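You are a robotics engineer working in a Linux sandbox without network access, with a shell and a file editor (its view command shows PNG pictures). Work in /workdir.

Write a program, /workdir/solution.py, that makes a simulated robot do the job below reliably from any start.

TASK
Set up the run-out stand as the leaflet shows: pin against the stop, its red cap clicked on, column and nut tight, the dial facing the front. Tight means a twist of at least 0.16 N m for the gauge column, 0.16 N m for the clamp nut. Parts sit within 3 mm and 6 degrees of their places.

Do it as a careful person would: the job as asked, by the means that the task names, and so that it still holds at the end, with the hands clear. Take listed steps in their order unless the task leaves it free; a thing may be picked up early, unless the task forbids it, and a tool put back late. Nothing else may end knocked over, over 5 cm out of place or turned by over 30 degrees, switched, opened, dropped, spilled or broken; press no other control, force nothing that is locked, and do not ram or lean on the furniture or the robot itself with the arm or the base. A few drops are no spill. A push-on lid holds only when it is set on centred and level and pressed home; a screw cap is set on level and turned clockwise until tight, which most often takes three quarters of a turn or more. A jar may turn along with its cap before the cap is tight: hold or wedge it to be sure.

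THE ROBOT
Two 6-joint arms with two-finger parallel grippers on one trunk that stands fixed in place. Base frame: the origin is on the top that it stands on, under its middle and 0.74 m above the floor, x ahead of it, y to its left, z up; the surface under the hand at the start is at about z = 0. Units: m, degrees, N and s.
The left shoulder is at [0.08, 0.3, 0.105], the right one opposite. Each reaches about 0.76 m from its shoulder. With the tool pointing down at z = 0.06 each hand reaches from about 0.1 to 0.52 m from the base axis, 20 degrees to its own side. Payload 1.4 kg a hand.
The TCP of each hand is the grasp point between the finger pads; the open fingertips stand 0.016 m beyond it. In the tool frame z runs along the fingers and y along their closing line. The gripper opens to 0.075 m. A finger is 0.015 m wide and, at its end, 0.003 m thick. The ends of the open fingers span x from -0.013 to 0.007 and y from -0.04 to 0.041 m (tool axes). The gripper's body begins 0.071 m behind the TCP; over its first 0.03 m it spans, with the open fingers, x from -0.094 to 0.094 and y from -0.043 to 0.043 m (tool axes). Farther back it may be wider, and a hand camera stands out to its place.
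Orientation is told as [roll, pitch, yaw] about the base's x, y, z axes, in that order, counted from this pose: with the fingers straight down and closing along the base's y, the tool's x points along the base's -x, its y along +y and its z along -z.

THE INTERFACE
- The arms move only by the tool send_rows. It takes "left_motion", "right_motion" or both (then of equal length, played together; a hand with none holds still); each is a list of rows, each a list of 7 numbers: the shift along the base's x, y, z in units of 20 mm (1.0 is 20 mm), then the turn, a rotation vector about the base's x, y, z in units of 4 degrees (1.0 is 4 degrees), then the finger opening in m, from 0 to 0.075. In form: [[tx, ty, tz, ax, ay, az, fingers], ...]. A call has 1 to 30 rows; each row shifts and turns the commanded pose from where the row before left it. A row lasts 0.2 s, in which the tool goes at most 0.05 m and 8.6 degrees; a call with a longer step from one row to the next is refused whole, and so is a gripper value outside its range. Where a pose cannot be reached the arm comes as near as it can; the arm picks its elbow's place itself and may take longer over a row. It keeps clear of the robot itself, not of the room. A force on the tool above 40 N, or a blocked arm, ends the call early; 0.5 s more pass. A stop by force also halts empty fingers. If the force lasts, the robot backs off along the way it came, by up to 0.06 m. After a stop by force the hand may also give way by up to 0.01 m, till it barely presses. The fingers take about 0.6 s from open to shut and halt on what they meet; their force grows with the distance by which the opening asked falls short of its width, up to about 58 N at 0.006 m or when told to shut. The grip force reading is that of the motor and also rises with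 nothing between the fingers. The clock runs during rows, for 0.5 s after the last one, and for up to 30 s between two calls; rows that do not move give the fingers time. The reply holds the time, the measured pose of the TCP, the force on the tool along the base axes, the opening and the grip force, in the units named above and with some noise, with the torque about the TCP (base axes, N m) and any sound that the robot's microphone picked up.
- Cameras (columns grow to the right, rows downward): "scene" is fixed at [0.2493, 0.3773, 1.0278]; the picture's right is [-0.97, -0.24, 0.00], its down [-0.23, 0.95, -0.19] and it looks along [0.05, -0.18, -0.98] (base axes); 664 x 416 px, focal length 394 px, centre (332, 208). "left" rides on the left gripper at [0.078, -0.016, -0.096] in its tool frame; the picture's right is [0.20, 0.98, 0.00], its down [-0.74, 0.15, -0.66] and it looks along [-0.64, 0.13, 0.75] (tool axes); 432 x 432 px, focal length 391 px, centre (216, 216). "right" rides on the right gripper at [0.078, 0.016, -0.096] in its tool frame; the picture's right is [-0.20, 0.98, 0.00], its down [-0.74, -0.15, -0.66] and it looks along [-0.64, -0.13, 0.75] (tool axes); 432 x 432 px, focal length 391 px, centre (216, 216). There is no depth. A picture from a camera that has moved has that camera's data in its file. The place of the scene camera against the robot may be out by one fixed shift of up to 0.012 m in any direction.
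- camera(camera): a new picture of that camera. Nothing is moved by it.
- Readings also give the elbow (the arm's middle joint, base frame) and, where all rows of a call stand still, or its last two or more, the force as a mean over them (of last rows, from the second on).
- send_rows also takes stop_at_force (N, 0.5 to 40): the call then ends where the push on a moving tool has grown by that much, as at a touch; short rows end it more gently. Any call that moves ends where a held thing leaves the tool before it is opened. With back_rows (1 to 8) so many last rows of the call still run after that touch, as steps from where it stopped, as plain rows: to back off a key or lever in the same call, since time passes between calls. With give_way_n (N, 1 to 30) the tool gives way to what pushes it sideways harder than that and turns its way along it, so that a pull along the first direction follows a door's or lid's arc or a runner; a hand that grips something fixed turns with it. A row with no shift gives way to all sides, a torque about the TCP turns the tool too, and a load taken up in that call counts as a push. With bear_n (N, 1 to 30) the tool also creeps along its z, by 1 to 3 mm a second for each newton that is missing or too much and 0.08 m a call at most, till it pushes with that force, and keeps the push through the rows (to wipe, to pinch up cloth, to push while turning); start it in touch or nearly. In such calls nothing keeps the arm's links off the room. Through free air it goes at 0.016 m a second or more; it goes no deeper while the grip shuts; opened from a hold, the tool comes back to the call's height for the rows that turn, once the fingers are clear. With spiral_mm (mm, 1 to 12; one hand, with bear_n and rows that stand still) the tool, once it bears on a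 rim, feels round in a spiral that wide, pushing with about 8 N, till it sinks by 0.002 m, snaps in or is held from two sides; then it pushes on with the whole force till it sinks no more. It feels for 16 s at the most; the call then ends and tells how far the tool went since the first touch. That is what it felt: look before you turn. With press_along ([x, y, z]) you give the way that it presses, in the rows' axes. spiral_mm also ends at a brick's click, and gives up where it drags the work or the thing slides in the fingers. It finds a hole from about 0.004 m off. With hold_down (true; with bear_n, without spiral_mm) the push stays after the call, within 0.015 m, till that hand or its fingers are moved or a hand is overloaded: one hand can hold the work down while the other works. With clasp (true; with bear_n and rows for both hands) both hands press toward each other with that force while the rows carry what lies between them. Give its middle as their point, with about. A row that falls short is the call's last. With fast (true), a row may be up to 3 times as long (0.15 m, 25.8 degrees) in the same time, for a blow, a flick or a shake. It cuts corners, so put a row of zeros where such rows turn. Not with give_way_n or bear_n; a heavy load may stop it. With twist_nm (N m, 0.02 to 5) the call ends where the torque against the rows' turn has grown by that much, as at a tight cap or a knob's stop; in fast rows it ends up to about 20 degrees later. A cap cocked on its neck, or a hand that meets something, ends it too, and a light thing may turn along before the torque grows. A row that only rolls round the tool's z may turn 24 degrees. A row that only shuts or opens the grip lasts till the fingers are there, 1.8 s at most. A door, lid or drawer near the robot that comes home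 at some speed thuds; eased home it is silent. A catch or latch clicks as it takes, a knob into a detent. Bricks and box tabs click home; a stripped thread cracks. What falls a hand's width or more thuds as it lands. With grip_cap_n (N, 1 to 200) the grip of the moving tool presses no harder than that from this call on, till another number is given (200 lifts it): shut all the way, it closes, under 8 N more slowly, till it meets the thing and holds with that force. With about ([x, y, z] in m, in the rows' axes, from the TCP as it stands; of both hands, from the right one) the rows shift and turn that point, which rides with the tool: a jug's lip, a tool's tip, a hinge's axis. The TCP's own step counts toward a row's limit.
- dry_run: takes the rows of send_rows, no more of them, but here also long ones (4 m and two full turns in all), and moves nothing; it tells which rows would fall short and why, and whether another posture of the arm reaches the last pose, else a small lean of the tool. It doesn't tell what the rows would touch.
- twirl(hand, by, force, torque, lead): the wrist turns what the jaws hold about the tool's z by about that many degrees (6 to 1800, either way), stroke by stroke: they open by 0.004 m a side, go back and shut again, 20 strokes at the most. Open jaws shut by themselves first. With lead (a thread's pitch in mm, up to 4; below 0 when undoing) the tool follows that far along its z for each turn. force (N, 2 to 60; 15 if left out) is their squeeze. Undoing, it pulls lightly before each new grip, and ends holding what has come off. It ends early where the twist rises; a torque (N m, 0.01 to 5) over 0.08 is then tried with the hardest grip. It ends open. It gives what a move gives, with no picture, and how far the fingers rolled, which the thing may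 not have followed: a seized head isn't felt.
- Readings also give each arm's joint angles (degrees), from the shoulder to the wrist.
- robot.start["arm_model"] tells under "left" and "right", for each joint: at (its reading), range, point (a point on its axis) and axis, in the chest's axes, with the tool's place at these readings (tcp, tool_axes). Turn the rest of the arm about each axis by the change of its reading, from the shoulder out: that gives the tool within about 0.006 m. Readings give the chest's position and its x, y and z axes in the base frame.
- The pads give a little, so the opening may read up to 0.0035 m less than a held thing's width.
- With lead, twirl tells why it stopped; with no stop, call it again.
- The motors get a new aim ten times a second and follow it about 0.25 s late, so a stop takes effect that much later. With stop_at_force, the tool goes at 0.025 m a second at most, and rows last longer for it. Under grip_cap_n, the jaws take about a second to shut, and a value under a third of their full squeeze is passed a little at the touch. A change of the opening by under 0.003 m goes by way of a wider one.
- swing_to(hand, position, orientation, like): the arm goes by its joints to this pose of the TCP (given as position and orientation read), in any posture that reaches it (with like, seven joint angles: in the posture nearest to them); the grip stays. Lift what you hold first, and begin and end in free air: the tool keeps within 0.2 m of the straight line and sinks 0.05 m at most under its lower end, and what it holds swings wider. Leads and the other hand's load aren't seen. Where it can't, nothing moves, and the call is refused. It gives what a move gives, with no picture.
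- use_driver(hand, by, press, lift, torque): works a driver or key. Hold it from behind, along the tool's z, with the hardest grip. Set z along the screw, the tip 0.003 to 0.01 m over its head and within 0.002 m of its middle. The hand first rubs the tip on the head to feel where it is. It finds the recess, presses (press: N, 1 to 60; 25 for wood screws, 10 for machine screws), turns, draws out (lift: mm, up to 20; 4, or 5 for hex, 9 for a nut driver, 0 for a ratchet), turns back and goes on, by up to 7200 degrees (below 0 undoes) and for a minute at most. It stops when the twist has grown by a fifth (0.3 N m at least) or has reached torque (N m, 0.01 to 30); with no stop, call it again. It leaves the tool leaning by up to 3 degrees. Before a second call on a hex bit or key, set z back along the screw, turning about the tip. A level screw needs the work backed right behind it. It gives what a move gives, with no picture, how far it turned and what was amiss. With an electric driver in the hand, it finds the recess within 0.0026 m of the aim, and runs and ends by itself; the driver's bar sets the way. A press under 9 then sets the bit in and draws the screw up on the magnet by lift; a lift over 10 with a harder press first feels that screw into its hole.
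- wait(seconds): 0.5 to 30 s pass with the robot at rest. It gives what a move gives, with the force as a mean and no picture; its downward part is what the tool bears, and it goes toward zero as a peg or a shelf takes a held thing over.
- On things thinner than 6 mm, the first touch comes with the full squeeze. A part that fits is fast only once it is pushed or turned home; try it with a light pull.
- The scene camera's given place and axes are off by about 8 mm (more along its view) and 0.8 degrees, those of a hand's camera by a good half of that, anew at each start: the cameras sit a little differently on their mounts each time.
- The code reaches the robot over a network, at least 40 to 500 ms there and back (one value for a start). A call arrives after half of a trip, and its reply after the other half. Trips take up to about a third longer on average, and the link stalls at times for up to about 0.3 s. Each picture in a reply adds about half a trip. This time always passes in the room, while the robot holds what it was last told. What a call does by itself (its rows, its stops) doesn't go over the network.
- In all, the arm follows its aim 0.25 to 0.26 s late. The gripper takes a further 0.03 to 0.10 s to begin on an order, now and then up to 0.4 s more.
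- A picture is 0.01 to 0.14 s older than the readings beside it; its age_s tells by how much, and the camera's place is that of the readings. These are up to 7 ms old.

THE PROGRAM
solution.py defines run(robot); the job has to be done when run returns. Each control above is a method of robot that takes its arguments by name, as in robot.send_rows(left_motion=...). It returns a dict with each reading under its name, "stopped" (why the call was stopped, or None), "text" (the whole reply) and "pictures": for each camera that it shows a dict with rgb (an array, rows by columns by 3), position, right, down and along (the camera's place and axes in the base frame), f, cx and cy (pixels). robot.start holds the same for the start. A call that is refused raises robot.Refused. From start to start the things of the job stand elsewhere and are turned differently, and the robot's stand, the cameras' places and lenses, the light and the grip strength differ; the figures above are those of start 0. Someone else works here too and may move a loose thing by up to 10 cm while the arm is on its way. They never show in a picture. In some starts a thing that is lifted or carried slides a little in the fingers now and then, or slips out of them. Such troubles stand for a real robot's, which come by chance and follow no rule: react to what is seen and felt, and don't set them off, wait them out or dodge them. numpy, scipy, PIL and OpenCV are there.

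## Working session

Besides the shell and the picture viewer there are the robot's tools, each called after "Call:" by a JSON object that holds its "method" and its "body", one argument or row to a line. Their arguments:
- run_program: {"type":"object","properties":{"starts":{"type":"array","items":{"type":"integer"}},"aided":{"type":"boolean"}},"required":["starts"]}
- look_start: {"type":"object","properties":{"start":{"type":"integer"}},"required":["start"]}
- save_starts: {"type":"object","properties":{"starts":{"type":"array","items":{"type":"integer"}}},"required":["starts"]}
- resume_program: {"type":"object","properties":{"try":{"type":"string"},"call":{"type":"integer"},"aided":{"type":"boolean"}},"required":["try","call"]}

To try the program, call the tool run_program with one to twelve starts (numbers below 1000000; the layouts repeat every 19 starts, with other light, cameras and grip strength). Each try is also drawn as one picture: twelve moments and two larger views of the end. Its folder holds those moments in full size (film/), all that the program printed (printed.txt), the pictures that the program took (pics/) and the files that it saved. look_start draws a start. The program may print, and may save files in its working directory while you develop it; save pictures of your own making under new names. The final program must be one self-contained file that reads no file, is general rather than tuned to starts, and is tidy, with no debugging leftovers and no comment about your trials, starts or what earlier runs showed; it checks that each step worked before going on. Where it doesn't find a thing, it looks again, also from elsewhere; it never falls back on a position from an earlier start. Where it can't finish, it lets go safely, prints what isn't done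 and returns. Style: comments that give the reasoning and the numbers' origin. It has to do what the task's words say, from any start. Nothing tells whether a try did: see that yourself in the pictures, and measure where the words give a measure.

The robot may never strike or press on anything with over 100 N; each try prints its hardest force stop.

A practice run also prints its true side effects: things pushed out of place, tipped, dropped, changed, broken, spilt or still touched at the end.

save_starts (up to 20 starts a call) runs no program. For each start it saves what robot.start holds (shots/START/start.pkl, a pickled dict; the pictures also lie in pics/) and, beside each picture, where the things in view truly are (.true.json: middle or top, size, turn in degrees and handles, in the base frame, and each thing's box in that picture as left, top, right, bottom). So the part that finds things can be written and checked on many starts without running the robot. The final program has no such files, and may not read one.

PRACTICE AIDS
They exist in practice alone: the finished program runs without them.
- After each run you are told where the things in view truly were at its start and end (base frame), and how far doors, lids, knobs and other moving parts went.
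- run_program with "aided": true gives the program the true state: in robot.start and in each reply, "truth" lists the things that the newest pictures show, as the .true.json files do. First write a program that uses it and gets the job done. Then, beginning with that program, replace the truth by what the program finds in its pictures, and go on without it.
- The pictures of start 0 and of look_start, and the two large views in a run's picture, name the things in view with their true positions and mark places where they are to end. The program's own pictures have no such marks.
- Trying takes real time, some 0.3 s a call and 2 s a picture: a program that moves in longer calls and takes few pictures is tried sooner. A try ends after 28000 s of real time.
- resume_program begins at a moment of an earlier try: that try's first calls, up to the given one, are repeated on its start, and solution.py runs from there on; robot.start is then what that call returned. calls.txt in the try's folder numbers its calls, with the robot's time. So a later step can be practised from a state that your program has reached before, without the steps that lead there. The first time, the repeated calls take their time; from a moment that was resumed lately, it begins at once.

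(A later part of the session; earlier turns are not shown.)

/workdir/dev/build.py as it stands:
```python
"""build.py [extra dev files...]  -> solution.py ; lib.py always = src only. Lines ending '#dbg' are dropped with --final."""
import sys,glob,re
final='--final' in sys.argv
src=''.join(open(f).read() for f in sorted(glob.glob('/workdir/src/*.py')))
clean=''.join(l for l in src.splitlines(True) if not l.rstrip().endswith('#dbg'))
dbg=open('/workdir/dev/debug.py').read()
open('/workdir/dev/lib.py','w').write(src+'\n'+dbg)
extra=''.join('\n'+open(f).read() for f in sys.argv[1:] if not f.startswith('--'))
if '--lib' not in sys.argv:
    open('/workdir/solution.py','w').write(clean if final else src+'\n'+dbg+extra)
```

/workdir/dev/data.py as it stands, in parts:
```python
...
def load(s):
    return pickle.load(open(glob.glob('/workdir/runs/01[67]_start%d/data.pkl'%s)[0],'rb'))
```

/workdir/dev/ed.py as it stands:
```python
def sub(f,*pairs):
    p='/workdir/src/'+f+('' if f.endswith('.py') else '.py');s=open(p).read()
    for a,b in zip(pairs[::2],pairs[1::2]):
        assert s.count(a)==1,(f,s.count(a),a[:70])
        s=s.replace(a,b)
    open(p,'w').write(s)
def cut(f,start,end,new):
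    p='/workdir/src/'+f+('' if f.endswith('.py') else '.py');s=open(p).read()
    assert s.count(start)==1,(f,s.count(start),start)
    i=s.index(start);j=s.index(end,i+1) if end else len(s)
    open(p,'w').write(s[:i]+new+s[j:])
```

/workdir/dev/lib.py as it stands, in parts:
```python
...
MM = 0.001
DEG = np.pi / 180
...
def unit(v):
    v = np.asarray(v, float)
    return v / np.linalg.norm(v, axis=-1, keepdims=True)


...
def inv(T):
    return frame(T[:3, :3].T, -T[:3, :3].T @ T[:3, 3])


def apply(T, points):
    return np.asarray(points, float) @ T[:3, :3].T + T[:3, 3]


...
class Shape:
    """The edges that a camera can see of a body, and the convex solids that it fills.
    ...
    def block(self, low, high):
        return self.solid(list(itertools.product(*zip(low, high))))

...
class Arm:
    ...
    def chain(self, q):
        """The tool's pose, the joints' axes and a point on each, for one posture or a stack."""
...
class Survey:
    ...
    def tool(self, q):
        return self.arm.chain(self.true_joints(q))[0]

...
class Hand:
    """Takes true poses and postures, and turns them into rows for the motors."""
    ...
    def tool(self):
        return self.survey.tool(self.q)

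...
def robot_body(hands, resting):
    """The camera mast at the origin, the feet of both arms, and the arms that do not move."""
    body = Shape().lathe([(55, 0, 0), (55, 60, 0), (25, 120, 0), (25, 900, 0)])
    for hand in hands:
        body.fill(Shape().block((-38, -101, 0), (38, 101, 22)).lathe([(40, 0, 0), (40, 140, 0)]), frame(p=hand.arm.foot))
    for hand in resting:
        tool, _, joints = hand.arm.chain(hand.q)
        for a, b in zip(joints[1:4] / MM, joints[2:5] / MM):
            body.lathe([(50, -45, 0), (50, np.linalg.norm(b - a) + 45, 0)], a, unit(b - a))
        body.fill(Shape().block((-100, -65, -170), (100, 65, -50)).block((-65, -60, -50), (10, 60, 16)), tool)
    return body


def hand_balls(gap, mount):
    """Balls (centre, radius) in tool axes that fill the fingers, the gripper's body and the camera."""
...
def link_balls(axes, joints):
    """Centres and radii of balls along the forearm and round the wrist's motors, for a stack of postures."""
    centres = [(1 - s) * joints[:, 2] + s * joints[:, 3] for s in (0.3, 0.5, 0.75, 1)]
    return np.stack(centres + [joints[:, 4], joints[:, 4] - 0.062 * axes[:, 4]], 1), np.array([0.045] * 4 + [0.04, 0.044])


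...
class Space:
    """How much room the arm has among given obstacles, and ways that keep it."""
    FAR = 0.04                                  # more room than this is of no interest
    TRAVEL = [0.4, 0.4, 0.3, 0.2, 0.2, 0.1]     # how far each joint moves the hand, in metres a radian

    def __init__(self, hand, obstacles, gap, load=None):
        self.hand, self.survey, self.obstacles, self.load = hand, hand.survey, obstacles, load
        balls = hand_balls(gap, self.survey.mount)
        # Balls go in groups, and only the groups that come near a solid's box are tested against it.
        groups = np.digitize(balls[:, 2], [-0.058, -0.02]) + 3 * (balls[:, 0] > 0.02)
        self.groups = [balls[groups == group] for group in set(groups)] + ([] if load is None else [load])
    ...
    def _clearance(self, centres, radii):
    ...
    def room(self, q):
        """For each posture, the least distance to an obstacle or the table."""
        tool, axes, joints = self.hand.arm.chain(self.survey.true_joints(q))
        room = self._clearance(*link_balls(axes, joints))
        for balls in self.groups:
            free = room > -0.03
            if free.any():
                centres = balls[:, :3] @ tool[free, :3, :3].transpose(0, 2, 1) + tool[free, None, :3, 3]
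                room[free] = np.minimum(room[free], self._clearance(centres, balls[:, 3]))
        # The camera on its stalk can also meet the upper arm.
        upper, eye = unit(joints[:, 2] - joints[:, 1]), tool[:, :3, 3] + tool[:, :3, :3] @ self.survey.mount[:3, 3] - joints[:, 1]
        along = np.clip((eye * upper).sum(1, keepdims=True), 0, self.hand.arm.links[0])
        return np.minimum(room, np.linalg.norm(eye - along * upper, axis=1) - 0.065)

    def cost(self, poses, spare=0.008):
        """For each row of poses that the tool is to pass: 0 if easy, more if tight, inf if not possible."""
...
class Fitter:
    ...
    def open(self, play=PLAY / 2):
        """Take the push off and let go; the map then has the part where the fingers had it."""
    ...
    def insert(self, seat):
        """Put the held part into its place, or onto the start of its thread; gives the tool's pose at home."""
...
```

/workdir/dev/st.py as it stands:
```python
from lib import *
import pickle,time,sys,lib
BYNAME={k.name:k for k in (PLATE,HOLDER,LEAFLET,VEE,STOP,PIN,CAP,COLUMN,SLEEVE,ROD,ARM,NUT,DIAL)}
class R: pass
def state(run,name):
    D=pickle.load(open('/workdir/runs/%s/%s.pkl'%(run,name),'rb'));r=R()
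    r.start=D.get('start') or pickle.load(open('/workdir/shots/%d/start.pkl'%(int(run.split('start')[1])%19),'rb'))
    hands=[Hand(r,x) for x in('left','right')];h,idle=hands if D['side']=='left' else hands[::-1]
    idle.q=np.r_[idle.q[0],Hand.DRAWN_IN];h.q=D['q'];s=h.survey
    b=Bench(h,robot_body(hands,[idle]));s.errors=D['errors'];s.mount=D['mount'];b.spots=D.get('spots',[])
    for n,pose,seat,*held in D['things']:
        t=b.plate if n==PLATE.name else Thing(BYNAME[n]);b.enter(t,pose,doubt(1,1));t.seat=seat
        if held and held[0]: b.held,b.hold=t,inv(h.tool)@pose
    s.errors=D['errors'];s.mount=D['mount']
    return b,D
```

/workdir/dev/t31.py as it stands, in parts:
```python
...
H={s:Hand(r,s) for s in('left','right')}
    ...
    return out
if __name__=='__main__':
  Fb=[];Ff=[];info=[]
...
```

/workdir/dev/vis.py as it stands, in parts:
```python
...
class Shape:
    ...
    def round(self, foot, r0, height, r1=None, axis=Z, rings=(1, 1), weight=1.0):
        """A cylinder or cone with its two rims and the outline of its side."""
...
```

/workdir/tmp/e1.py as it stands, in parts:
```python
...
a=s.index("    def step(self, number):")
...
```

View /workdir/tmp/k.png

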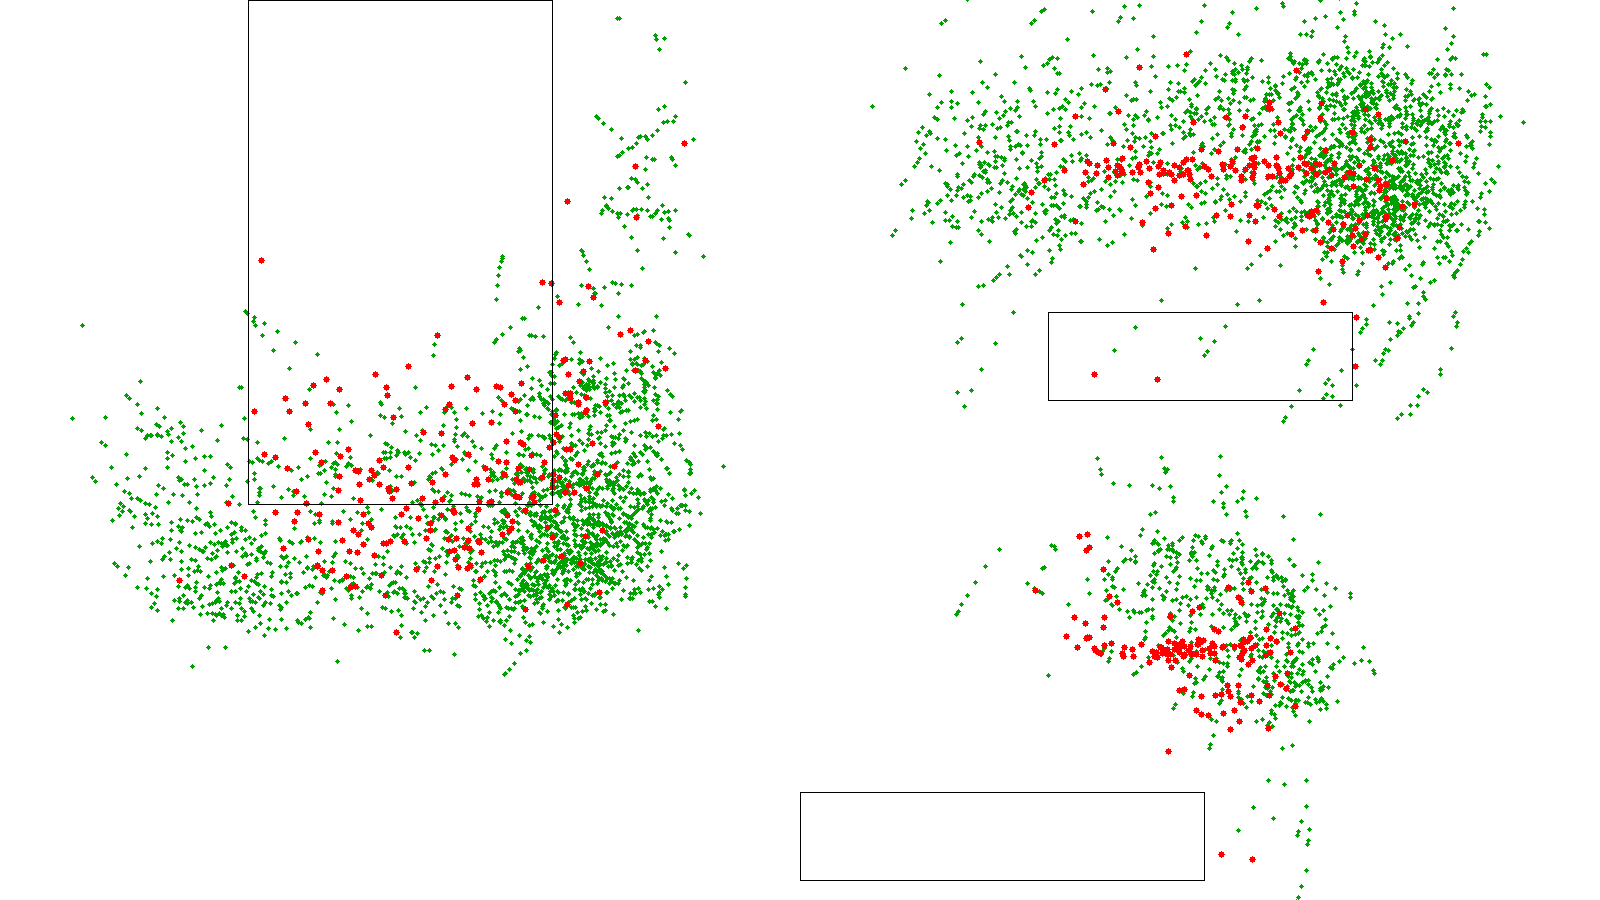

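```bash
cd /workdir; cat > dev/t35.py <<'E'
from t31 import *
Qs,Y_,G,Sd,P,RAD,J,TT,AX,B=pickle.load(open('keepP.pkl','rb'))
foot=np.array([.06,.3,0]);P=P[:,:-6];RAD=RAD[:,:-6]
u=unit(J[:,2]-J[:,1]);rel=P[:,-4]-J[:,1];t=(rel*u).sum(1).clip(0,.264)
cam=np.linalg.norm(rel-t[:,None]*u,axis=1)
W=(P-foot).astype(np.float32)
near=((np.linalg.norm(np.maximum(abs(W-[0,0,.03])-[.038,.101,.03],0),axis=2)-RAD).min(1)<0.05)&((np.linalg.norm(P[...,:2],axis=2)-RAD).min(1)>0.05)&(cam>0.062)
Y_,G,Qs,TT,Sd=Y_[near],G[near],Qs[near],TT[near],Sd[near];print(len(G),Y_.sum())
def dist(x0,x1,w,usegap,z1,hx,hy,hz):
    g=np.array([(x,y,z) for x in np.linspace(x0,x1,5) for y in(-1,-.5,0,.5,1) for z in(z1,z1-30,z1-60,z1-85)],np.float32)
    pts=g[None]*MM+0*G[:,None,None];pts[...,1]=g[:,1]*(w*MM+usegap*G/2)[:,None]
    Wd=pts@TT[:,:3,:3].transpose(0,2,1)+TT[:,None,:3,3];Wd[Sd=='right',:,1]*=-1
    d=abs(Wd-foot)-MM*np.array([hx,hy,hz]);return (np.linalg.norm(np.maximum(d,0),axis=2)+np.minimum(d.max(2),0)).min(1)/MM
def loss(p): d=dist(*p[:-1])-p[-1];return (np.logaddexp(0,np.where(Y_,d,-d)/2)*np.where(Y_,4,1)).sum()
for p in ([-90,7,20,1,16,38,101,50,0],[-90,7,45,0,16,38,101,50,0]):
  p=np.array(p,float);best=loss(p)
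  for st in (12,6,3):
    for _ in range(2):
      for i in (0,1,2,4,5,6,7,8):
        for s in(st,-st):
          while True:
            q=p.copy();q[i]+=s;l=loss(q)
            if l<best-1: p,best=q,l
            else: break
  d=dist(*p[:-1])-p[-1];print(p,best);print(np.histogram(d[Y_],[-99,-10,-5,0,5,10,15,20,40,999])[0],np.histogram(d[~Y_],[-99,-10,-5,0,5,10,15,20,40,999])[0],flush=True)
E
cd tmp; time timeout 400 python ../dev/t35.py
```

```text
7350 288
[-18.  28.  29.   1.  25.  32.  83.  53.   0.] 5737.04831380082
[32 74 57 33 25 17 16 28  6] [  78  124  306  417  601  673  767 2789 1307]
[-138.   25.   48.    0.   25.   38.   83.   56.    0.] 5032.970850479154
[46 67 54 37 33 14 14 17  6] [  79  135  274  501  625  777  760 2619 1292]
real	0m53.121s
user	0m41.266s
sys	0m11.877s
```

```bash
cd /workdir; for r in 025_start7 025_start2 025_start11 025_start18 024_start1; do echo "== $r"; awk '/STEP 8/{f=1} /STEP 9/{f=0} f' runs/$r/log.txt | grep -E "STEP|plan|pick|shove|set down|found" | cut -c1-170 | head -24; done; grep -n "ARM = " -A22 src/b_parts.py | cut -c1-200
```

```text
== 025_start7
[2090] STEP 8 gauge arm  t=1142
[2090]  plan gauge arm direct inf
[2092] STEP 8 gauge arm no grip on the gauge arm is within reach t=1142
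[2102]  plan gauge arm direct inf
[2106] STEP 8 gauge arm no grip on the gauge arm is within reach t=1149
[2158]   shove [ 96.3 148.3  19.4] [180.    0.  121.9] [-35.14  -7.83   0.  ]
[2166] STEP 8 gauge arm the gauge arm is not where it was t=1193
[2189]   found gauge arm [ 42. 145.   8.] TRUE [([0.035, 0.141, 0.008], 169.0, 0)] 162
[2190]  plan gauge arm direct inf
[2196] STEP 8 gauge arm no grip on the gauge arm is within reach t=1204
[2271] STEP 8 gauge arm the arm cannot get at the gauge arm t=1204
[2281]  plan gauge arm direct inf
[2284] STEP 8 gauge arm no grip on the gauge arm is within reach t=1258
[2288] STEP 8 gauge arm the arm cannot get at the gauge arm t=1258
[2295]  plan gauge arm direct inf
[2298] STEP 8 gauge arm no grip on the gauge arm is within reach t=1266
[2300] STEP 8 gauge arm the arm cannot get at the gauge arm t=1266
[2307]  plan gauge arm direct inf
== 025_start2
[2012] STEP 8 gauge arm  t=1023
[2012]  plan gauge arm direct 3.2
[2018]  pick gauge arm [ -0.  -15.4  18.9] [-180.   10.  -90.] [-58. -32. 127.  83.  10.  87.]
[2021] STEP 8 gauge arm the arm did not get through: left hand out of reach, approached as far as the arm can t=1032
[2042]  plan gauge arm direct 3.0
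[2070] STEP 8 gauge arm no grip on the gauge arm is within reach t=1050
[2082]   shove [ 71.  138.1  19.4] [180.    0.  148.3] [28.57 21.9   0.  ]
[2089] STEP 8 gauge arm the gauge arm is not where it was t=1077
[2332]   found gauge arm [140. 200.   9.] TRUE [([0.143, 0.203, 0.008], 136.0, 0)] 188
[2332]  plan gauge arm direct 3.9
[2364] STEP 8 gauge arm no grip on the gauge arm is within reach t=1158
[2374]   shove [ 93.2 151.6  19.4] [180.    0.  158.9] [24.98 25.93  0.  ]
[2384] STEP 8 gauge arm the gauge arm is not where it was t=1210
[2616]   found gauge arm [154. 227.   8.] TRUE [([0.156, 0.229, 0.008], 148.0, 0)] 191
[2620]  plan gauge arm direct 3.5
[2649] STEP 8 gauge arm no grip on the gauge arm is within reach t=1291
[2667]   shove [116.7 169.5  19.4] [180.    0.  171.8] [19.16 30.48  0.  ]
[2672] STEP 8 gauge arm the gauge arm is not where it was t=1348
[2863]   found gauge arm [162. 255.   8.] TRUE [([0.164, 0.257, 0.008], 154.0, 0)] 194
[2864]  plan gauge arm direct 3.3
[2886] STEP 8 gauge arm no grip on the gauge arm is within reach t=1430
[2899]   shove [190.8 316.3  19.4] [-180.    0. -144.] [-15.57 -32.46   0.  ]
[2902] STEP 8 gauge arm the gauge arm is not where it was t=1486
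[3093]   found gauge arm [160. 253.   7.] TRUE [([0.163, 0.255, 0.008], 154.0, 0)] 197
== 025_start11
[1895] STEP 8 gauge arm  t=882
[1895]  plan gauge arm direct inf
[1898] STEP 8 gauge arm no grip on the gauge arm is within reach t=882
[1910]  plan gauge arm direct inf
[1913] STEP 8 gauge arm no grip on the gauge arm is within reach t=889
[1942]   shove [ 40.8 139.4  19.4] [-180.     0.   123.4] [ 88.66 -20.5    0.  ]
[1955] STEP 8 gauge arm the gauge arm is not where it was t=918
[1988]   found gauge arm [149. 119.   8.] TRUE [([0.158, 0.121, 0.008], -178.0, 0)] 152
[1990]  plan gauge arm direct 1.4
[2000]  pick gauge arm [ 0. -3. 19.] [-180.    0.  -90.] [-68.  -6. 110.  73.  -1.  19.]
== 025_start18
[1682] STEP 8 gauge arm  t=729
[1684]  plan gauge arm direct 8.2
[1698] STEP 8 gauge arm no grip on the gauge arm is within reach t=729
[1710]  plan gauge arm direct inf via 13.1 36
[1716] STEP 8 gauge arm no grip on the gauge arm is within reach t=742
[1728]   shove [ 78.7 131.3  19.4] [-180.     0.   144.5] [27.3  54.55  0.  ]
[1738] STEP 8 gauge arm the gauge arm is not where it was t=766
[2010]   found gauge arm [136. 232.   8.] TRUE [([0.14, 0.227, 0.008], 146.0, 0)] 142
[2011]  plan gauge arm direct 4.1
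[2034]  pick gauge arm [  0.  -40.   17.9] [180. -30.  90.] [ 27.  -1. 121.  87.  18. -28.]
== 024_start1
[1635] STEP 8 gauge arm  t=826
[1635]  plan gauge arm direct 1.7
[1653]  pick gauge arm [ 0. 32. 19.] [-180.    0.  -90.] [-122.   -9.  112.   72.    3.   45.]
181:ARM = Kind('gauge arm', gauge_arm(), 1, True, falls=[LYING], depth=23,
182-           grips=[grip for heading in (90, -90) for y in (-36, -25, -14, -3, 8, 20, 32)
183-                  for grip in grips((0, y, 11), 30, range(-30, 41, 10), 0, heading, 8, (y / 20) ** 2)]
184-           + [grip._replace(pose=at(0, 0, 8, LYING) @ grip.pose) for heading in (90, -90)
185-              for y in (-35, 0, 35) for grip in grips((0, y, 9), 16, (-20, 0, 20, 40), 0, heading, 9, 2 + abs(y) / 20)])
186-NUT = Kind('clamp nut', clamp_nut(), ROUND, falls=[OVER, LYING, about(Y, 52.5)], depth=7,
187-           grips=grips((0, 0, 15), 32, range(0, 41, 10), 0, deep=5) + makeshifts((0, 0, 15), 32, (7,)) + makeshifts((0, 0, 12), 32, (11,)))
188-DIAL = Kind('dial gauge', dial_gauge(), falls=[ON_EDGE, ON_EDGE.T], depth=40,
189-            grips=grips((0, -2, DIAL_HUB), 56, range(0, 61, 10), 30, 90) + grips((0, 0, 75), 20, range(0, 61, 10), 30, cost=1)
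190-            + grips((0, 0, 75), 20, range(0, 61, 10), 30, 180, cost=1)
191-            + [grip for heading in (90, -90) for grip in makeshifts((0, 0, DIAL_HUB), 56, (6, 10), heading)])
192-
193-SCREWED = COLUMN, NUT
194-SWINGING = ARM, DIAL        # even under a tight nut they have some degrees of play round the column
195-# Two parts look much the same end for end: the edges that tell, and the turn that takes one way into the other.
196-TELLTALES = {PIN: (pin_step().fill(PIN.shape, np.eye(4)), at(0, 0, 138.2, OVER)),
197-             ARM: (arm_holes().fill(ARM.shape, np.eye(4)), frame(about(Z, 180)))}
198-HOLES = {PIN: (62, 8), ROD: (8, 18), DIAL: (-62, 6)}      # along the holder, and the height of the hole's floor
199-
200-# The leaflet's steps, with each part's place on the plate. A 12 mm pin lies 6 * sqrt(2) above the root of a vee.
201-SEAT = 22.6     # the plate's true top; its edge, which is what shows, is chamfered
202-PIN_HEIGHT = SEAT + 28 + 8.5
203-STEPS = [(VEE, at(-DOWELS, PIN_LINE, SEAT)),
```

```bash
cd /workdir; cat src/b_parts.py
```

```text
# ---------------------------------------------------------------- the hand and the parts, in millimetres

# Cuts through a finger in tool axes: z, x at its back and front, y inside and outside from half the opening.
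FINGER = np.array([(13.4, -4.8, 7.0, -0.2, 2.7), (-12.9, -28.6, 6.9, 0.7, 7.5), (-52, -62.7, 7.1, 3.2, 23.7)])
OPEN = 0.075


def fingers(gap):
    shape = Shape(2.5)
    for side in (-1, 1):
        cuts = [np.array([(x, side * (gap / 2 / MM + y), z) for x, y in ((back, i), (front, i), (front, o), (back, o))])
                for z, back, front, i, o in FINGER]
        shape.line(cuts[0][0], cuts[0][1]).line(cuts[0][1], cuts[0][2])
        for a, b in zip(cuts, cuts[1:]):
            shape.solid(np.r_[a, b]).line(a[0], b[0]).line(a[2], b[2]).line(a[1], b[1], weight=0.3)
    return shape


# The sizes of the parts were measured in close-ups of the hand cameras. Each part's frame lies in the middle
# of its foot. On the plate, x runs from the stop to the cap and y from the front to the back.
PLATE_TOP, PIN_LINE, SOCKET, DOWELS, ROD_HOLE, STUD = 22.0, -33.5, -85.2, 45.1, 8.5, 44.5
HOLDER_TOP, DIAL_HUB = 46.0, 72.5


def base_plate():
    shape = Shape(4).box((-103.9, -65.8, 2.6), (103.9, 65.8, PLATE_TOP))
    shape.spacing = 1.5
    # What shows of a hole in the black plate is the foot of its 1.5 mm chamfer.
    shape.loop([(SOCKET + 8.5 * a, PIN_LINE + 8.5 * b, PLATE_TOP - 1.5) for a, b in ((-1, -1), (1, -1), (1, 1), (-1, 1))], 1.5 * Z)
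    shape.ring((0, ROD_HOLE, PLATE_TOP - 1.5), 5.2, sunk=1.5)
    pegs = [(a * DOWELS, PIN_LINE + 13 * b, 3, 6.6) for a in (-1, 1) for b in (-1, 1)] + [(0, STUD, 4, 5.5)]
    for x, y, radius, height in pegs:
        shape.ring((x, y, PLATE_TOP + height), radius).block((x - 2, y - 2, PLATE_TOP), (x + 2, y + 2, PLATE_TOP + 6))
    return shape


def vee_block():
    outline = (-22, 0), (22, 0), (22, 40), (12, 40), (0, 28), (-12, 40), (-22, 40)
    shape = Shape().prism([(-13, y, z) for y, z in outline], 26 * X).block((-13, -22, 0), (13, 22, 28))
    for side in (-1, 1):
        shape.solid([(x, side * y, z) for x in (-13, 13) for y, z in ((0, 28), (22, 28), (22, 40), (12, 40))])
    return shape


def end_stop():
    return Shape().box((-8, -8, 0), (8, 8, 61.4))


def test_pin():
    # The ends weigh more, as only they tell where along its length it lies.
    return Shape(2.5).lathe([(6, 0.4, 2), (6, 137.8, 2)]).join(pin_step(), np.eye(4))


def pin_step():
    return Shape(1).lathe([(4, 137.8, 0), (4, 149.5, 0.7)])


def red_cap():
    return Shape().lathe([(18, 0, 1), (18, 13.1, 0.5), (15.3, 16.6, 0.5)]).ring((0, 0, 0), 5.2, weight=0.7)


def gauge_column():
    return Shape().lathe([(13.9, 0, 1), (13.7, 15, 1), (8, 15, 0.5), (8, 81.6, 1), (3.8, 81.6, 0), (3.8, 88.6, 0.5)])


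def height_sleeve():
    return Shape().lathe([(12, 0, 1), (12, 50.7, 1)]).ring((0, 0, 50.2), 8.4, sunk=0.6)


def guide_rod():
    return Shape(2).lathe([(5, 0.5, 2.5), (5, 93.5, 2.5)])


def gauge_arm():
    return Shape(2.5).box((-15, -54, 0), (15, 54, 15.9)).join(arm_holes(), np.eye(4))


def arm_holes():
    shape = Shape()
    for (y, radius), (face, way) in itertools.product(((38, 8.3), (2, 5.3), (-40, 4.2)), ((15.9, Z), (0, -Z))):
        shape.ring(y * Y + face * Z - way, radius, way, sunk=1).ring(y * Y + face * Z, radius + 1, way, weight=0.5)
    return shape


def clamp_nut():
    return Shape().lathe([(8.5, 0, 1), (8.5, 9.5, 0), (15.8, 9.5, 1), (15.8, 20.3, 1)]).ring((0, 0, 20.3), 4.5, weight=0.5)


def dial_gauge():
    body = [(25, -9.6, 1), (28, -8.7, 0), (28, -3.6, 1), (27.5, -3.6, 0), (27.5, 9.5, 1)]
    stem = [(1.8, 0, 0.3), (1.8, 17.5, 0), (4, 17.5, 1), (4, 40.4, 0), (6.8, 40.4, 1), (6.8, 46, 0)]
    shape = Shape(2).lathe(body, (0, 0, DIAL_HUB), Y).ring((0, -9.9, DIAL_HUB), 1.9, Y, weight=0.5)
    return shape.lathe(stem).lathe([(3.9, 100, 0), (3.9, 108.5, 1)])


def gauge_holder():
    return Shape(3).box((-88, -27, 0), (88, 27, HOLDER_TOP))


def leaflet():
    shape = Shape(6).prism([(-210, -96, 0), (-210, 96, 0), (-210, 39, 265)], 420 * X)
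    shape.solid([(x, y, z) for x in (-210, 210) for y, z in ((-96, 0), (96, 0), (39, 265))])
    return shape


# pose: of the tool in the part's frame; width: of the part between the pads; cost: how much it is disliked.
Grip = namedtuple('Grip', 'pose width cost')
MAT, RED, BLUE, BRASS, GREY = range(5)      # grey stands for white and black too
STEEP = range(-10, 51, 10)


def grips(point, width, tilts, best, heading=0, deep=0, cost=0.0):
    """Grips that bring the pads, deep mm beyond the TCP, to a point of the part.

    The fingers lean by each tilt toward the heading; the camera then is under them.
    """
    return [Grip(at(*point, about(Z, heading) @ about(Y, -tilt) @ DOWN) @ at(0, 0, -deep), width * MM,
                 cost + abs(tilt - best) / 25) for tilt in tilts]


def makeshifts(point, width, deeps, heading=0, cost=2.0, step=10):
    """Grips from all round, for a part that has fallen over; the nearer to the fingertips, the less sure."""
    return [grips(point, width, [tilt], tilt, heading, deep, cost + deep / 8)[0] for tilt in range(0, 360, step) for deep in deeps]


def rescues(heights, width, deep):
    """Grips toward the ends of a long part, for getting it out of a corner."""
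    return [grip for z in heights for grip in grips((0, 0, z), width, (-110, -90, -70, 70, 90, 110), 0, deep=deep, cost=1)]


class Kind:
    """One kind of thing, and how it is handled."""

    def __init__(self, name, shape, folds=1, flips=False, colour=GREY, falls=(), grips=(), depth=0, way=Z):
        self.name, self.shape, self.colour, self.grips = name, shape, colour, grips
        self.depth, self.way = depth * MM, way      # how far it slides home, and from which side of the plate
        points = np.concatenate([*shape.corners, shape.edges[:, :3]])
        self.middle = (points.min(0) + points.max(0)) / 2
        self.radius = np.linalg.norm(points - self.middle, axis=1).max()
        volumes = [ConvexHull(corners).volume for corners in shape.corners]
        self.balance = np.average([corners.mean(0) for corners in shape.corners], 0, volumes)
        centred = frame(p=self.middle)
        self.turns = np.array([frame(about(Z, 360 * i / folds)) for i in range(folds)])     # that leave it the same
        if flips:
            self.turns = np.r_[self.turns, centred @ frame(about(Y, 180)) @ inv(centred) @ self.turns]
        # How it can lie on the table, with its middle over the origin, and after how many degrees that looks the same.
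        self.stances = []
        for R in [np.eye(3), *falls]:
            place = -R @ self.middle * [1, 1, 0] - (points @ R[2]).min() * Z * bool(self.stances)
            self.stances.append((frame(R, place), 360 / (self.turns[:, :3, :3] @ R[2] @ R[2] > 0.999).sum()))


WALL = Shape().block((-900, 90, 0), (900, 300, 900))      # in the leaflet's frame: nothing behind it is safe
ROUND = 24
LYING, ON_EDGE, OVER = about(Y, 90), about(X, 90), about(Y, 180)
PLATE = Kind('base plate', base_plate())
HOLDER = Kind('holder', gauge_holder(), 2)
LEAFLET = Kind('leaflet', leaflet())
VEE = Kind('vee block', vee_block(), 2, falls=[LYING, ON_EDGE, OVER], depth=9,
           grips=grips((0, 0, 26), 44, STEEP, 5) + grips((0, 0, 22), 26, STEEP, 5, 90, cost=0.5)
           + makeshifts((0, 0, 22), 44, (3, 8)) + makeshifts((0, 0, 20), 26, (2, 7), 90))
STOP = Kind('end stop', end_stop(), 4, True, BRASS, [LYING], depth=11,
            grips=grips((0, 0, 46), 16, STEEP, 10) + makeshifts((0, 0, 38), 16, (7, 10)) + rescues([54], 16, 8))
PIN = Kind('test pin', test_pin(), ROUND, falls=[LYING], depth=7,
           grips=[grip for z in (66, 76, 88) for grip in grips((0, 0, z), 12, range(35, 76, 10), 60, deep=6)
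                  + grips((0, 0, z), 12, (-75, -65, -55), -65, deep=6, cost=0.5)]
           + makeshifts((0, 0, 74), 12, (10, 12)) + rescues((20, 46, 102, 126), 12, 11))
CAP = Kind('red cap', red_cap(), ROUND, colour=RED, falls=[OVER, LYING, about(Y, 128)], depth=12, way=X,
           grips=grips((0, 0, 11), 36, (0, 20, 30, 35, 40, 50, 60, 70, 80), 70, deep=9)
           + makeshifts((0, 0, 11), 36, (9,)) + makeshifts((0, 0, 6), 36, (9,)))
COLUMN = Kind('gauge column', gauge_column(), ROUND, falls=[about(Y, 94.2)], depth=7,
              grips=grips((0, 0, 62), 16, STEEP, 0) + makeshifts((0, 0, 42), 16, (6, 9)) + rescues((24, 68), 16, 7))
SLEEVE = Kind('height sleeve', height_sleeve(), ROUND, True, BLUE, [LYING], depth=74,
              grips=grips((0, 0, 36), 24, STEEP, 10) + grips((0, 0, 26), 24, STEEP, 10, cost=0.5)
              + makeshifts((0, 0, 32), 24, (4, 8)) + rescues([44], 24, 8))
ROD = Kind('guide rod', guide_rod(), ROUND, True, falls=[LYING], depth=11,
           grips=grips((0, 0, 70), 10, STEEP, 20) + grips((0, 0, 80), 10, STEEP, 20)
           + makeshifts((0, 0, 62), 10, (11, 13)) + rescues((47, 84), 10, 12))
ARM = Kind('gauge arm', gauge_arm(), 1, True, falls=[LYING], depth=23,
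           grips=[grip for heading in (90, -90) for y in (-36, -25, -14, -3, 8, 20, 32)
                  for grip in grips((0, y, 11), 30, range(-30, 41, 10), 0, heading, 8, (y / 20) ** 2)]
           + [grip._replace(pose=at(0, 0, 8, LYING) @ grip.pose) for heading in (90, -90)
              for y in (-35, 0, 35) for grip in grips((0, y, 9), 16, (-20, 0, 20, 40), 0, heading, 9, 2 + abs(y) / 20)])
NUT = Kind('clamp nut', clamp_nut(), ROUND, falls=[OVER, LYING, about(Y, 52.5)], depth=7,
           grips=grips((0, 0, 15), 32, range(0, 41, 10), 0, deep=5) + makeshifts((0, 0, 15), 32, (7,)) + makeshifts((0, 0, 12), 32, (11,)))
DIAL = Kind('dial gauge', dial_gauge(), falls=[ON_EDGE, ON_EDGE.T], depth=40,
            grips=grips((0, -2, DIAL_HUB), 56, range(0, 61, 10), 30, 90) + grips((0, 0, 75), 20, range(0, 61, 10), 30, cost=1)
            + grips((0, 0, 75), 20, range(0, 61, 10), 30, 180, cost=1)
            + [grip for heading in (90, -90) for grip in makeshifts((0, 0, DIAL_HUB), 56, (6, 10), heading)])

SCREWED = COLUMN, NUT
SWINGING = ARM, DIAL        # even under a tight nut they have some degrees of play round the column
# Two parts look much the same end for end: the edges that tell, and the turn that takes one way into the other.
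TELLTALES = {PIN: (pin_step().fill(PIN.shape, np.eye(4)), at(0, 0, 138.2, OVER)),
             ARM: (arm_holes().fill(ARM.shape, np.eye(4)), frame(about(Z, 180)))}
HOLES = {PIN: (62, 8), ROD: (8, 18), DIAL: (-62, 6)}      # along the holder, and the height of the hole's floor

# The leaflet's steps, with each part's place on the plate. A 12 mm pin lies 6 * sqrt(2) above the root of a vee.
SEAT = 22.6     # the plate's true top; its edge, which is what shows, is chamfered
PIN_HEIGHT = SEAT + 28 + 8.5
STEPS = [(VEE, at(-DOWELS, PIN_LINE, SEAT)),
         (VEE, at(DOWELS, PIN_LINE, SEAT)),
         (STOP, at(SOCKET, PIN_LINE, SEAT - 11.6)),
         (PIN, at(SOCKET + 8, PIN_LINE, PIN_HEIGHT, LYING)),
         (CAP, at(SOCKET + 8 + 138, PIN_LINE, PIN_HEIGHT, LYING)),
         (COLUMN, at(0, STUD, SEAT)),
         (SLEEVE, at(0, STUD, SEAT + 16.4)),
         (ROD, at(0, ROD_HOLE, SEAT - 11.6)),
         (ARM, at(0, STUD - 38, SEAT + 67)),
         (NUT, at(0, STUD, SEAT + 83)),
         (DIAL, at(0, PIN_LINE, PIN_HEIGHT + 6.4))]
```

```bash
cd /workdir; cat > dev/t35.py <<'E'
from t31 import *
foot=np.array([.06,.3,0])
im=np.full((900,1600,3),255,np.uint8)
# the foot's outline in the tool's frame, for near-vertical poses: green = free with tips below 45 mm, red = first short row
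rect=np.array([(-.038,-.101),(.038,-.101),(.038,.101),(-.038,.101)])
out=[]
for s in S:
    side,gap,Q,rows=s[:4];h=H[side];T=h.arm.chain(Q)[0]
    k=rows[0]-1 if rows else 29;t=T[k]
    tilt=np.arccos(-t[2,2])/DEG
    if tilt>10 or np.linalg.norm(t[:2,3])<.13: continue
    R=apply(inv(t),np.c_[rect+h.arm.foot[:2],np.full(4,.05)])
    if rows: out.append((t[2,3]/MM,tilt,gap,s[4],np.linalg.norm((t[:3,3]-h.arm.foot)[:2])/MM,*(Q[k]/DEG)))
    if not rows and t[2,3]>.055: continue
    if rows and not .06<t[2,3]<.08: continue
    col=[.02,.04,.075].index(gap)
    cv2.polylines(im,[np.int32(np.c_[330+530*col+R[:,0]*1500,(650 if rows else 220)+R[:,1]*1500])],True,(0,0,255) if rows else (0,160,0))
for col in range(3):
  for y in(220,650): cv2.circle(im,(330+530*col,y),4,(0,0,0),-1);cv2.circle(im,(330+530*col-66,y),4,(255,0,0),-1)
cv2.imwrite('k.png',im)
out=np.array(out);print(np.histogram(out[:,0],np.arange(0,150,10)))
E
cd tmp; time timeout 400 python ../dev/t35.py
```

```text
(array([ 0,  7,  8, 13, 17, 20, 52, 59, 20, 15,  1,  0,  2,  1]), array([  0,  10,  20,  30,  40,  50,  60,  70,  80,  90, 100, 110, 120, 130, 140]))
real	0m2.401s
user	0m2.449s
sys	0m0.137s
```

View /workdir/tmp/k.png

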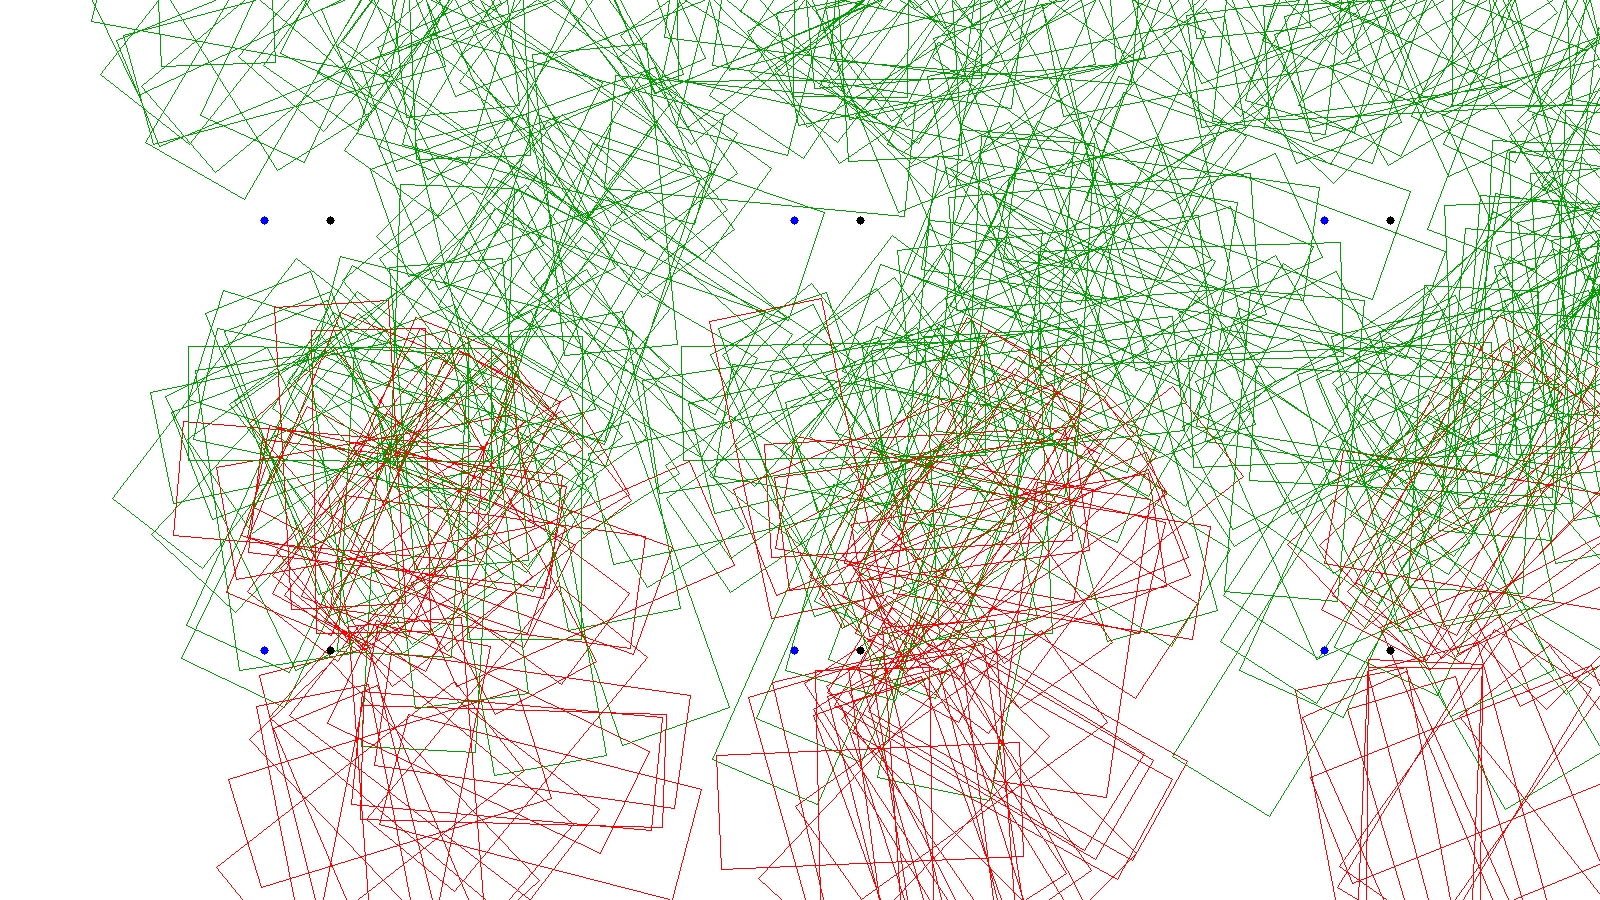

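```bash
cd /workdir; cat > dev/t36.py <<'E'
from t31 import *
Qs,Y_,G,Sd,P,RAD,J,TT,AX,B=pickle.load(open('keepP.pkl','rb'));del P
foot=np.array([.06,.3,0]);mount=H['left'].survey.mount
flip=np.where(Sd=='right',-1,1)
def world(B,m):
    Bm=np.where((Sd[m]=='right')[:,None,None],B[None,:,:3]*[1,-1,1],B[None,:,:3])
    W=Bm@TT[m,:3,:3].transpose(0,2,1)+TT[m,None,:3,3];W[...,1]*=flip[m,None];return W.astype(np.float32)
B=hand_balls(.04,mount);allm=np.ones(len(Qs),bool);P=world(B,allm)
mast=(np.linalg.norm(P[...,:2],axis=2)-B[:,3]).min(1);mast=np.minimum(mast,np.linalg.norm(J[:,3:5,:2],axis=2).min(1)-.05)
u=unit(J[:,2]-J[:,1]);rel=P-J[:,1,None];t=(rel*u[:,None]).sum(2).clip(0,.264)
up=np.linalg.norm(rel-t[...,None]*u[:,None],axis=2)-B[:,3]
def box(W,h): d=abs(W)-np.float32(h)*MM;return np.linalg.norm(np.maximum(d,0),axis=2)+np.minimum(d.max(2),0)
def fit(loss,p,idx):
  p=np.array(p,float);best=loss(p)
  for st in (8,4,2):
      for i in idx:
        for s in(st,-st):
          while True:
            q=p.copy();q[i]+=s;l=loss(q)
            if l<best-1: p,best=q,l
            else: break
  return p,best
def rep(d,y): e=[-99,-10,-5,0,5,10,15,20,40,999];print(' blocked',np.histogram(d[y],e)[0],'free',np.histogram(d[~y],e)[0],flush=True)
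def L(d,y): return (np.logaddexp(0,np.where(y,d,-d)/2)*np.where(y,3,1)).sum()
if __name__=='__main__':
  W=(P-foot).astype(np.float32);d0=(box(W,[38,101,60])-B[:,3]).min(1)
  m=(mast>.05)&(d0<.035)&(up.min(1)>.045);print(m.sum(),Y_[m].sum());Wm=W[m];y=Y_[m]
  for gap in (0.02,0.04,0.075):
    Bg=hand_balls(gap,mount);Wm=world(Bg,m)-np.float32(foot)
    f=lambda p:((box(Wm,p[:3])-Bg[:,3]).min(1))/MM-p[3]
    p,l=fit(lambda p:L(f(p),y),[38,101,55,0],[0,1,2,3,0,1,2]);print(gap,p,l);rep(f(p),y)
E
cd tmp; time timeout 500 python ../dev/t36.py
```

```text
3951 201
0.02 [ 42. 111.  61.   0.] 2453.016369227348
 blocked [ 8 43 57 39 22  8  2 21  1] free [  37   68  142  257  329  500  552 1862    3]
0.04 [ 38. 105.  61.   0.] 2189.538871507178
 blocked [ 1 33 79 33 26  4  5 20  0] free [  27   58  137  240  413  512  525 1838    0]
0.075 [34. 93. 63.  0.] 2596.796673420573
 blocked [ 6 47 36 41 24 20 13 14  0] free [  46   64  182  285  405  501  602 1587   78]
real	0m10.319s
user	0m8.598s
sys	0m1.919s
```

```bash
cd /workdir; cat > dev/t37.py <<'E'
from t36 import *
W=(P-foot).astype(np.float32);d0=(box(W,[38,105,61])-B[:,3]).min(1)
m=(mast>.05)&((d0>.008)|~Y_)&(up.min(1)<.085);y=Y_[m];print(m.sum(),y.sum())
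lf=unit(np.cross(Z,(J[m,1]-foot)*[1,1,0]));fr=np.cross(lf,u[m]);ah=np.cross(lf,Z)
U=np.stack([(rel[m]*a[:,None]).sum(2) for a in(fr,lf,u[m])],2).astype(np.float32)
V=np.stack([(W[m]*ah[:,None]).sum(2),(W[m]*lf[:,None]).sum(2),W[m][...,2]],2).astype(np.float32)
grp=np.where(B[:,2]>-0.058,0,1);grp[-4:]=2
sel=np.minimum(up[m],.2).min(0)<.07;U,V,Bs,grp=U[:,sel],V[:,sel],B[sel],grp[sel];print(sel.sum())
def parts(p):
    r=(Bs[:,3]+MM*np.r_[0,p[6:8]][grp]).astype(np.float32)
    return np.stack([(box(U-np.float32([0,0,.132]),[p[0],p[1],132+p[2]])-r).min(1),(box(V-np.float32([.02*0,0,0]),p[3:6])-r).min(1)],1)/MM-p[8]
p,l=fit(lambda p:L(parts(p).min(1),y),[30,35,25,45,40,130,0,0,0],range(9));print(p,l);rep(parts(p).min(1),y);print(np.bincount(parts(p)[y].argmin(1)))
d=parts(p).min(1)
for q,e in zip(Qs[m][y&(d>14)],d[y&(d>14)]): print((q/DEG).round(),round(e),end='; ')
# simple capsule with the present balls
for g in range(3): print(g);rep(np.where((up[m][:,sel][:,grp==g].min(1)<=up[m].min(1)),up[m].min(1)/MM-35,500),y)
E
cd tmp; time timeout 550 python ../dev/t37.py
```

```text
11894 205
69
[ 34.  17.  43.  29.  40. 120. -14.   0.   0.] 1434.892624014824
 blocked [ 9 14 64 91 22  2  0  2  1] free [   0   32  211  527  935 1337 1393 5615 1639]
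[199   6]
[-83. -20. 129.  70.  -0. -48.] 42; [-92. -19. 125.  76.   2. -18.] 25; [-94. -27. 126.  77.   1.  40.] 31; 0
 blocked [  0   0   0   0   2  30   0   0 173] free [    0     0     3    12    23    69   114   781 10687]
1
 blocked [  0   0   0   0  29  16   0   0 160] free [    0     0     2     6    48   138   196  1190 10109]
2
 blocked [ 6 14 30 58 15  2  0  2 78] free [   3   11   69  383  588  875  972 3726 5062]
real	0m23.508s
user	0m21.822s
sys	0m1.838s
```

```bash
cd /workdir; python - <<'E'
import sys; sys.path.insert(0,'dev')
from ed import *
sub('e_hand','''    """The camera mast at the origin, the feet of both arms, and the arms that do not move."""
''','''    """The camera mast at the origin, the feet of both arms, and the arms that do not move.

    A foot is a flat plate, but dry runs show that the robot keeps out of a box of 64 mm height over it.
    """
''',
"Shape().block((-38, -101, 0), (38, 101, 22))","Shape().block((-41, -108, 0), (41, 108, 64))",
'''        room = self._clearance(*link_balls(axes, joints))
        for balls in self.groups:
            free = room > -0.03
            if free.any():
                centres = balls[:, :3] @ tool[free, :3, :3].transpose(0, 2, 1) + tool[free, None, :3, 3]
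                room[free] = np.minimum(room[free], self._clearance(centres, balls[:, 3]))
        # The camera on its stalk can also meet the upper arm.
        upper, eye = unit(joints[:, 2] - joints[:, 1]), tool[:, :3, 3] + tool[:, :3, :3] @ self.survey.mount[:3, 3] - joints[:, 1]
        along = np.clip((eye * upper).sum(1, keepdims=True), 0, self.hand.arm.links[0])
        return np.minimum(room, np.linalg.norm(eye - along * upper, axis=1) - 0.065)
''','''        room = self._clearance(*link_balls(axes, joints))
        for balls in self.groups:
            free = room > -0.03
            if free.any():
                centres = balls[:, :3] @ tool[free, :3, :3].transpose(0, 2, 1) + tool[free, None, :3, 3]
                room[free] = np.minimum(room[free], self._clearance(centres, balls[:, 3]))
                spokes, upper = centres - joints[free, 1, None], (joints[free, 2] - joints[free, 1])[:, None]
                along = np.clip((spokes * upper).sum(2, keepdims=True) / self.hand.arm.links[0] ** 2, 0, 1)
                apart = np.linalg.norm(spokes - along * upper, axis=2) - balls[:, 3] - self.UPPER_ARM
                room[free] = np.minimum(room[free], apart.min(1))
        return room
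''',
'''    FAR = 0.04  ''','''    UPPER_ARM = 0.046                           # how far the robot keeps the hand from that link's axis
    FAR = 0.04  ''')
E
python dev/build.py --lib; cat dev/t24.py; cat > dev/t38.py <<'E'
from st import *
S=pickle.load(open('keepS.pkl','rb'))
r=R();r.start=pickle.load(open('/workdir/shots/0/start.pkl','rb'))
H={s:Hand(r,s) for s in('left','right')}
for h in H.values(): h.q=np.r_[h.q[0],Hand.DRAWN_IN];h.survey.errors*=0
for side in H:
    h=H[side];sp=Space(h,robot_body(list(H.values()),[o for o in H.values() if o is not h]),0.04)
    Qb=np.array([s[2][s[3][0]-1] for s in S if s[0]==side and s[3]]);Qf=np.array([s[2][-1] for s in S if s[0]==side and not s[3]])
    e=[-99,-10,-5,0,5,10,15,20,39,999];rb=sp.room(Qb)/MM;print(np.histogram(rb,e)[0],np.histogram(sp.room(Qf)/MM,e)[0])
    for q,d in zip(Qb[rb>3],rb[rb>3]): print((q/DEG).round(),round(d),end='; ')
E
cd tmp; time python ../dev/t38.py
```

```text
from st import *
run,name,kn=sys.argv[1:4]
b,D=state(run,name);thing=[t for t in b.things if t.kind.name==kn and t.seat is None][0]
t=time.time();S=Planner(b,thing,thing.kind.grips).shoves();print(len(S),time.time()-t)
for f,l in S[:12]: print(show(f),((l-f)[:3,3]*1e3).round())
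[310 128  87  62   1   0   1   0   0] [ 91 203 169 178 148 124 102 307 289]
[-117.  -13.  112.   82.   -7.   53.] 18; [-106.  -43.  132.   77.    4.   72.] 3; [-83. -20. 129.  70.  -0. -48.] 4; [-21. -35. 125.  88.   1.  41.] 3; [-89. -32. 130.  72.   3. -18.] 3; [ 31. -14. 125.  90.  16. -15.] 4; [-91. -23. 121.  85.  -8. -68.] 4; [-81. -15. 118.  87.  16.  70.] 5; [-110.  -13.  119.   88.  -23.  -72.] 3; [-92. -19. 125.  76.   2. -18.] 4; [-44. -35. 126.  86.  -0.  36.] 4; [-98. -24. 127.  76.   0.  54.] 3; [-114.  -11.  114.   85.   -4.  -30.] 4; [-95. -21. 128.  72.  -1.  36.] 4; [-117.  -14.   86.   93.  -15.  -45.] 8; [-94. -21. 121.  82.   6.  39.] 3; [-94. -27. 126.  77.   1.  40.] 5; [98 37 23  9  1  0  0  0  0] [32 61 47 48 22 28 29 85 80]
[-39. -49. 125.  89. -10.  33.] 3; [109. -44. 120.  50.  16.  70.] 9; [ 16. -35. 124.  89.  -1.  43.] 3; [114. -10. 109.  94.   9. -50.] 4; 
real	0m1.393s
user	0m1.460s
sys	0m0.120s
```

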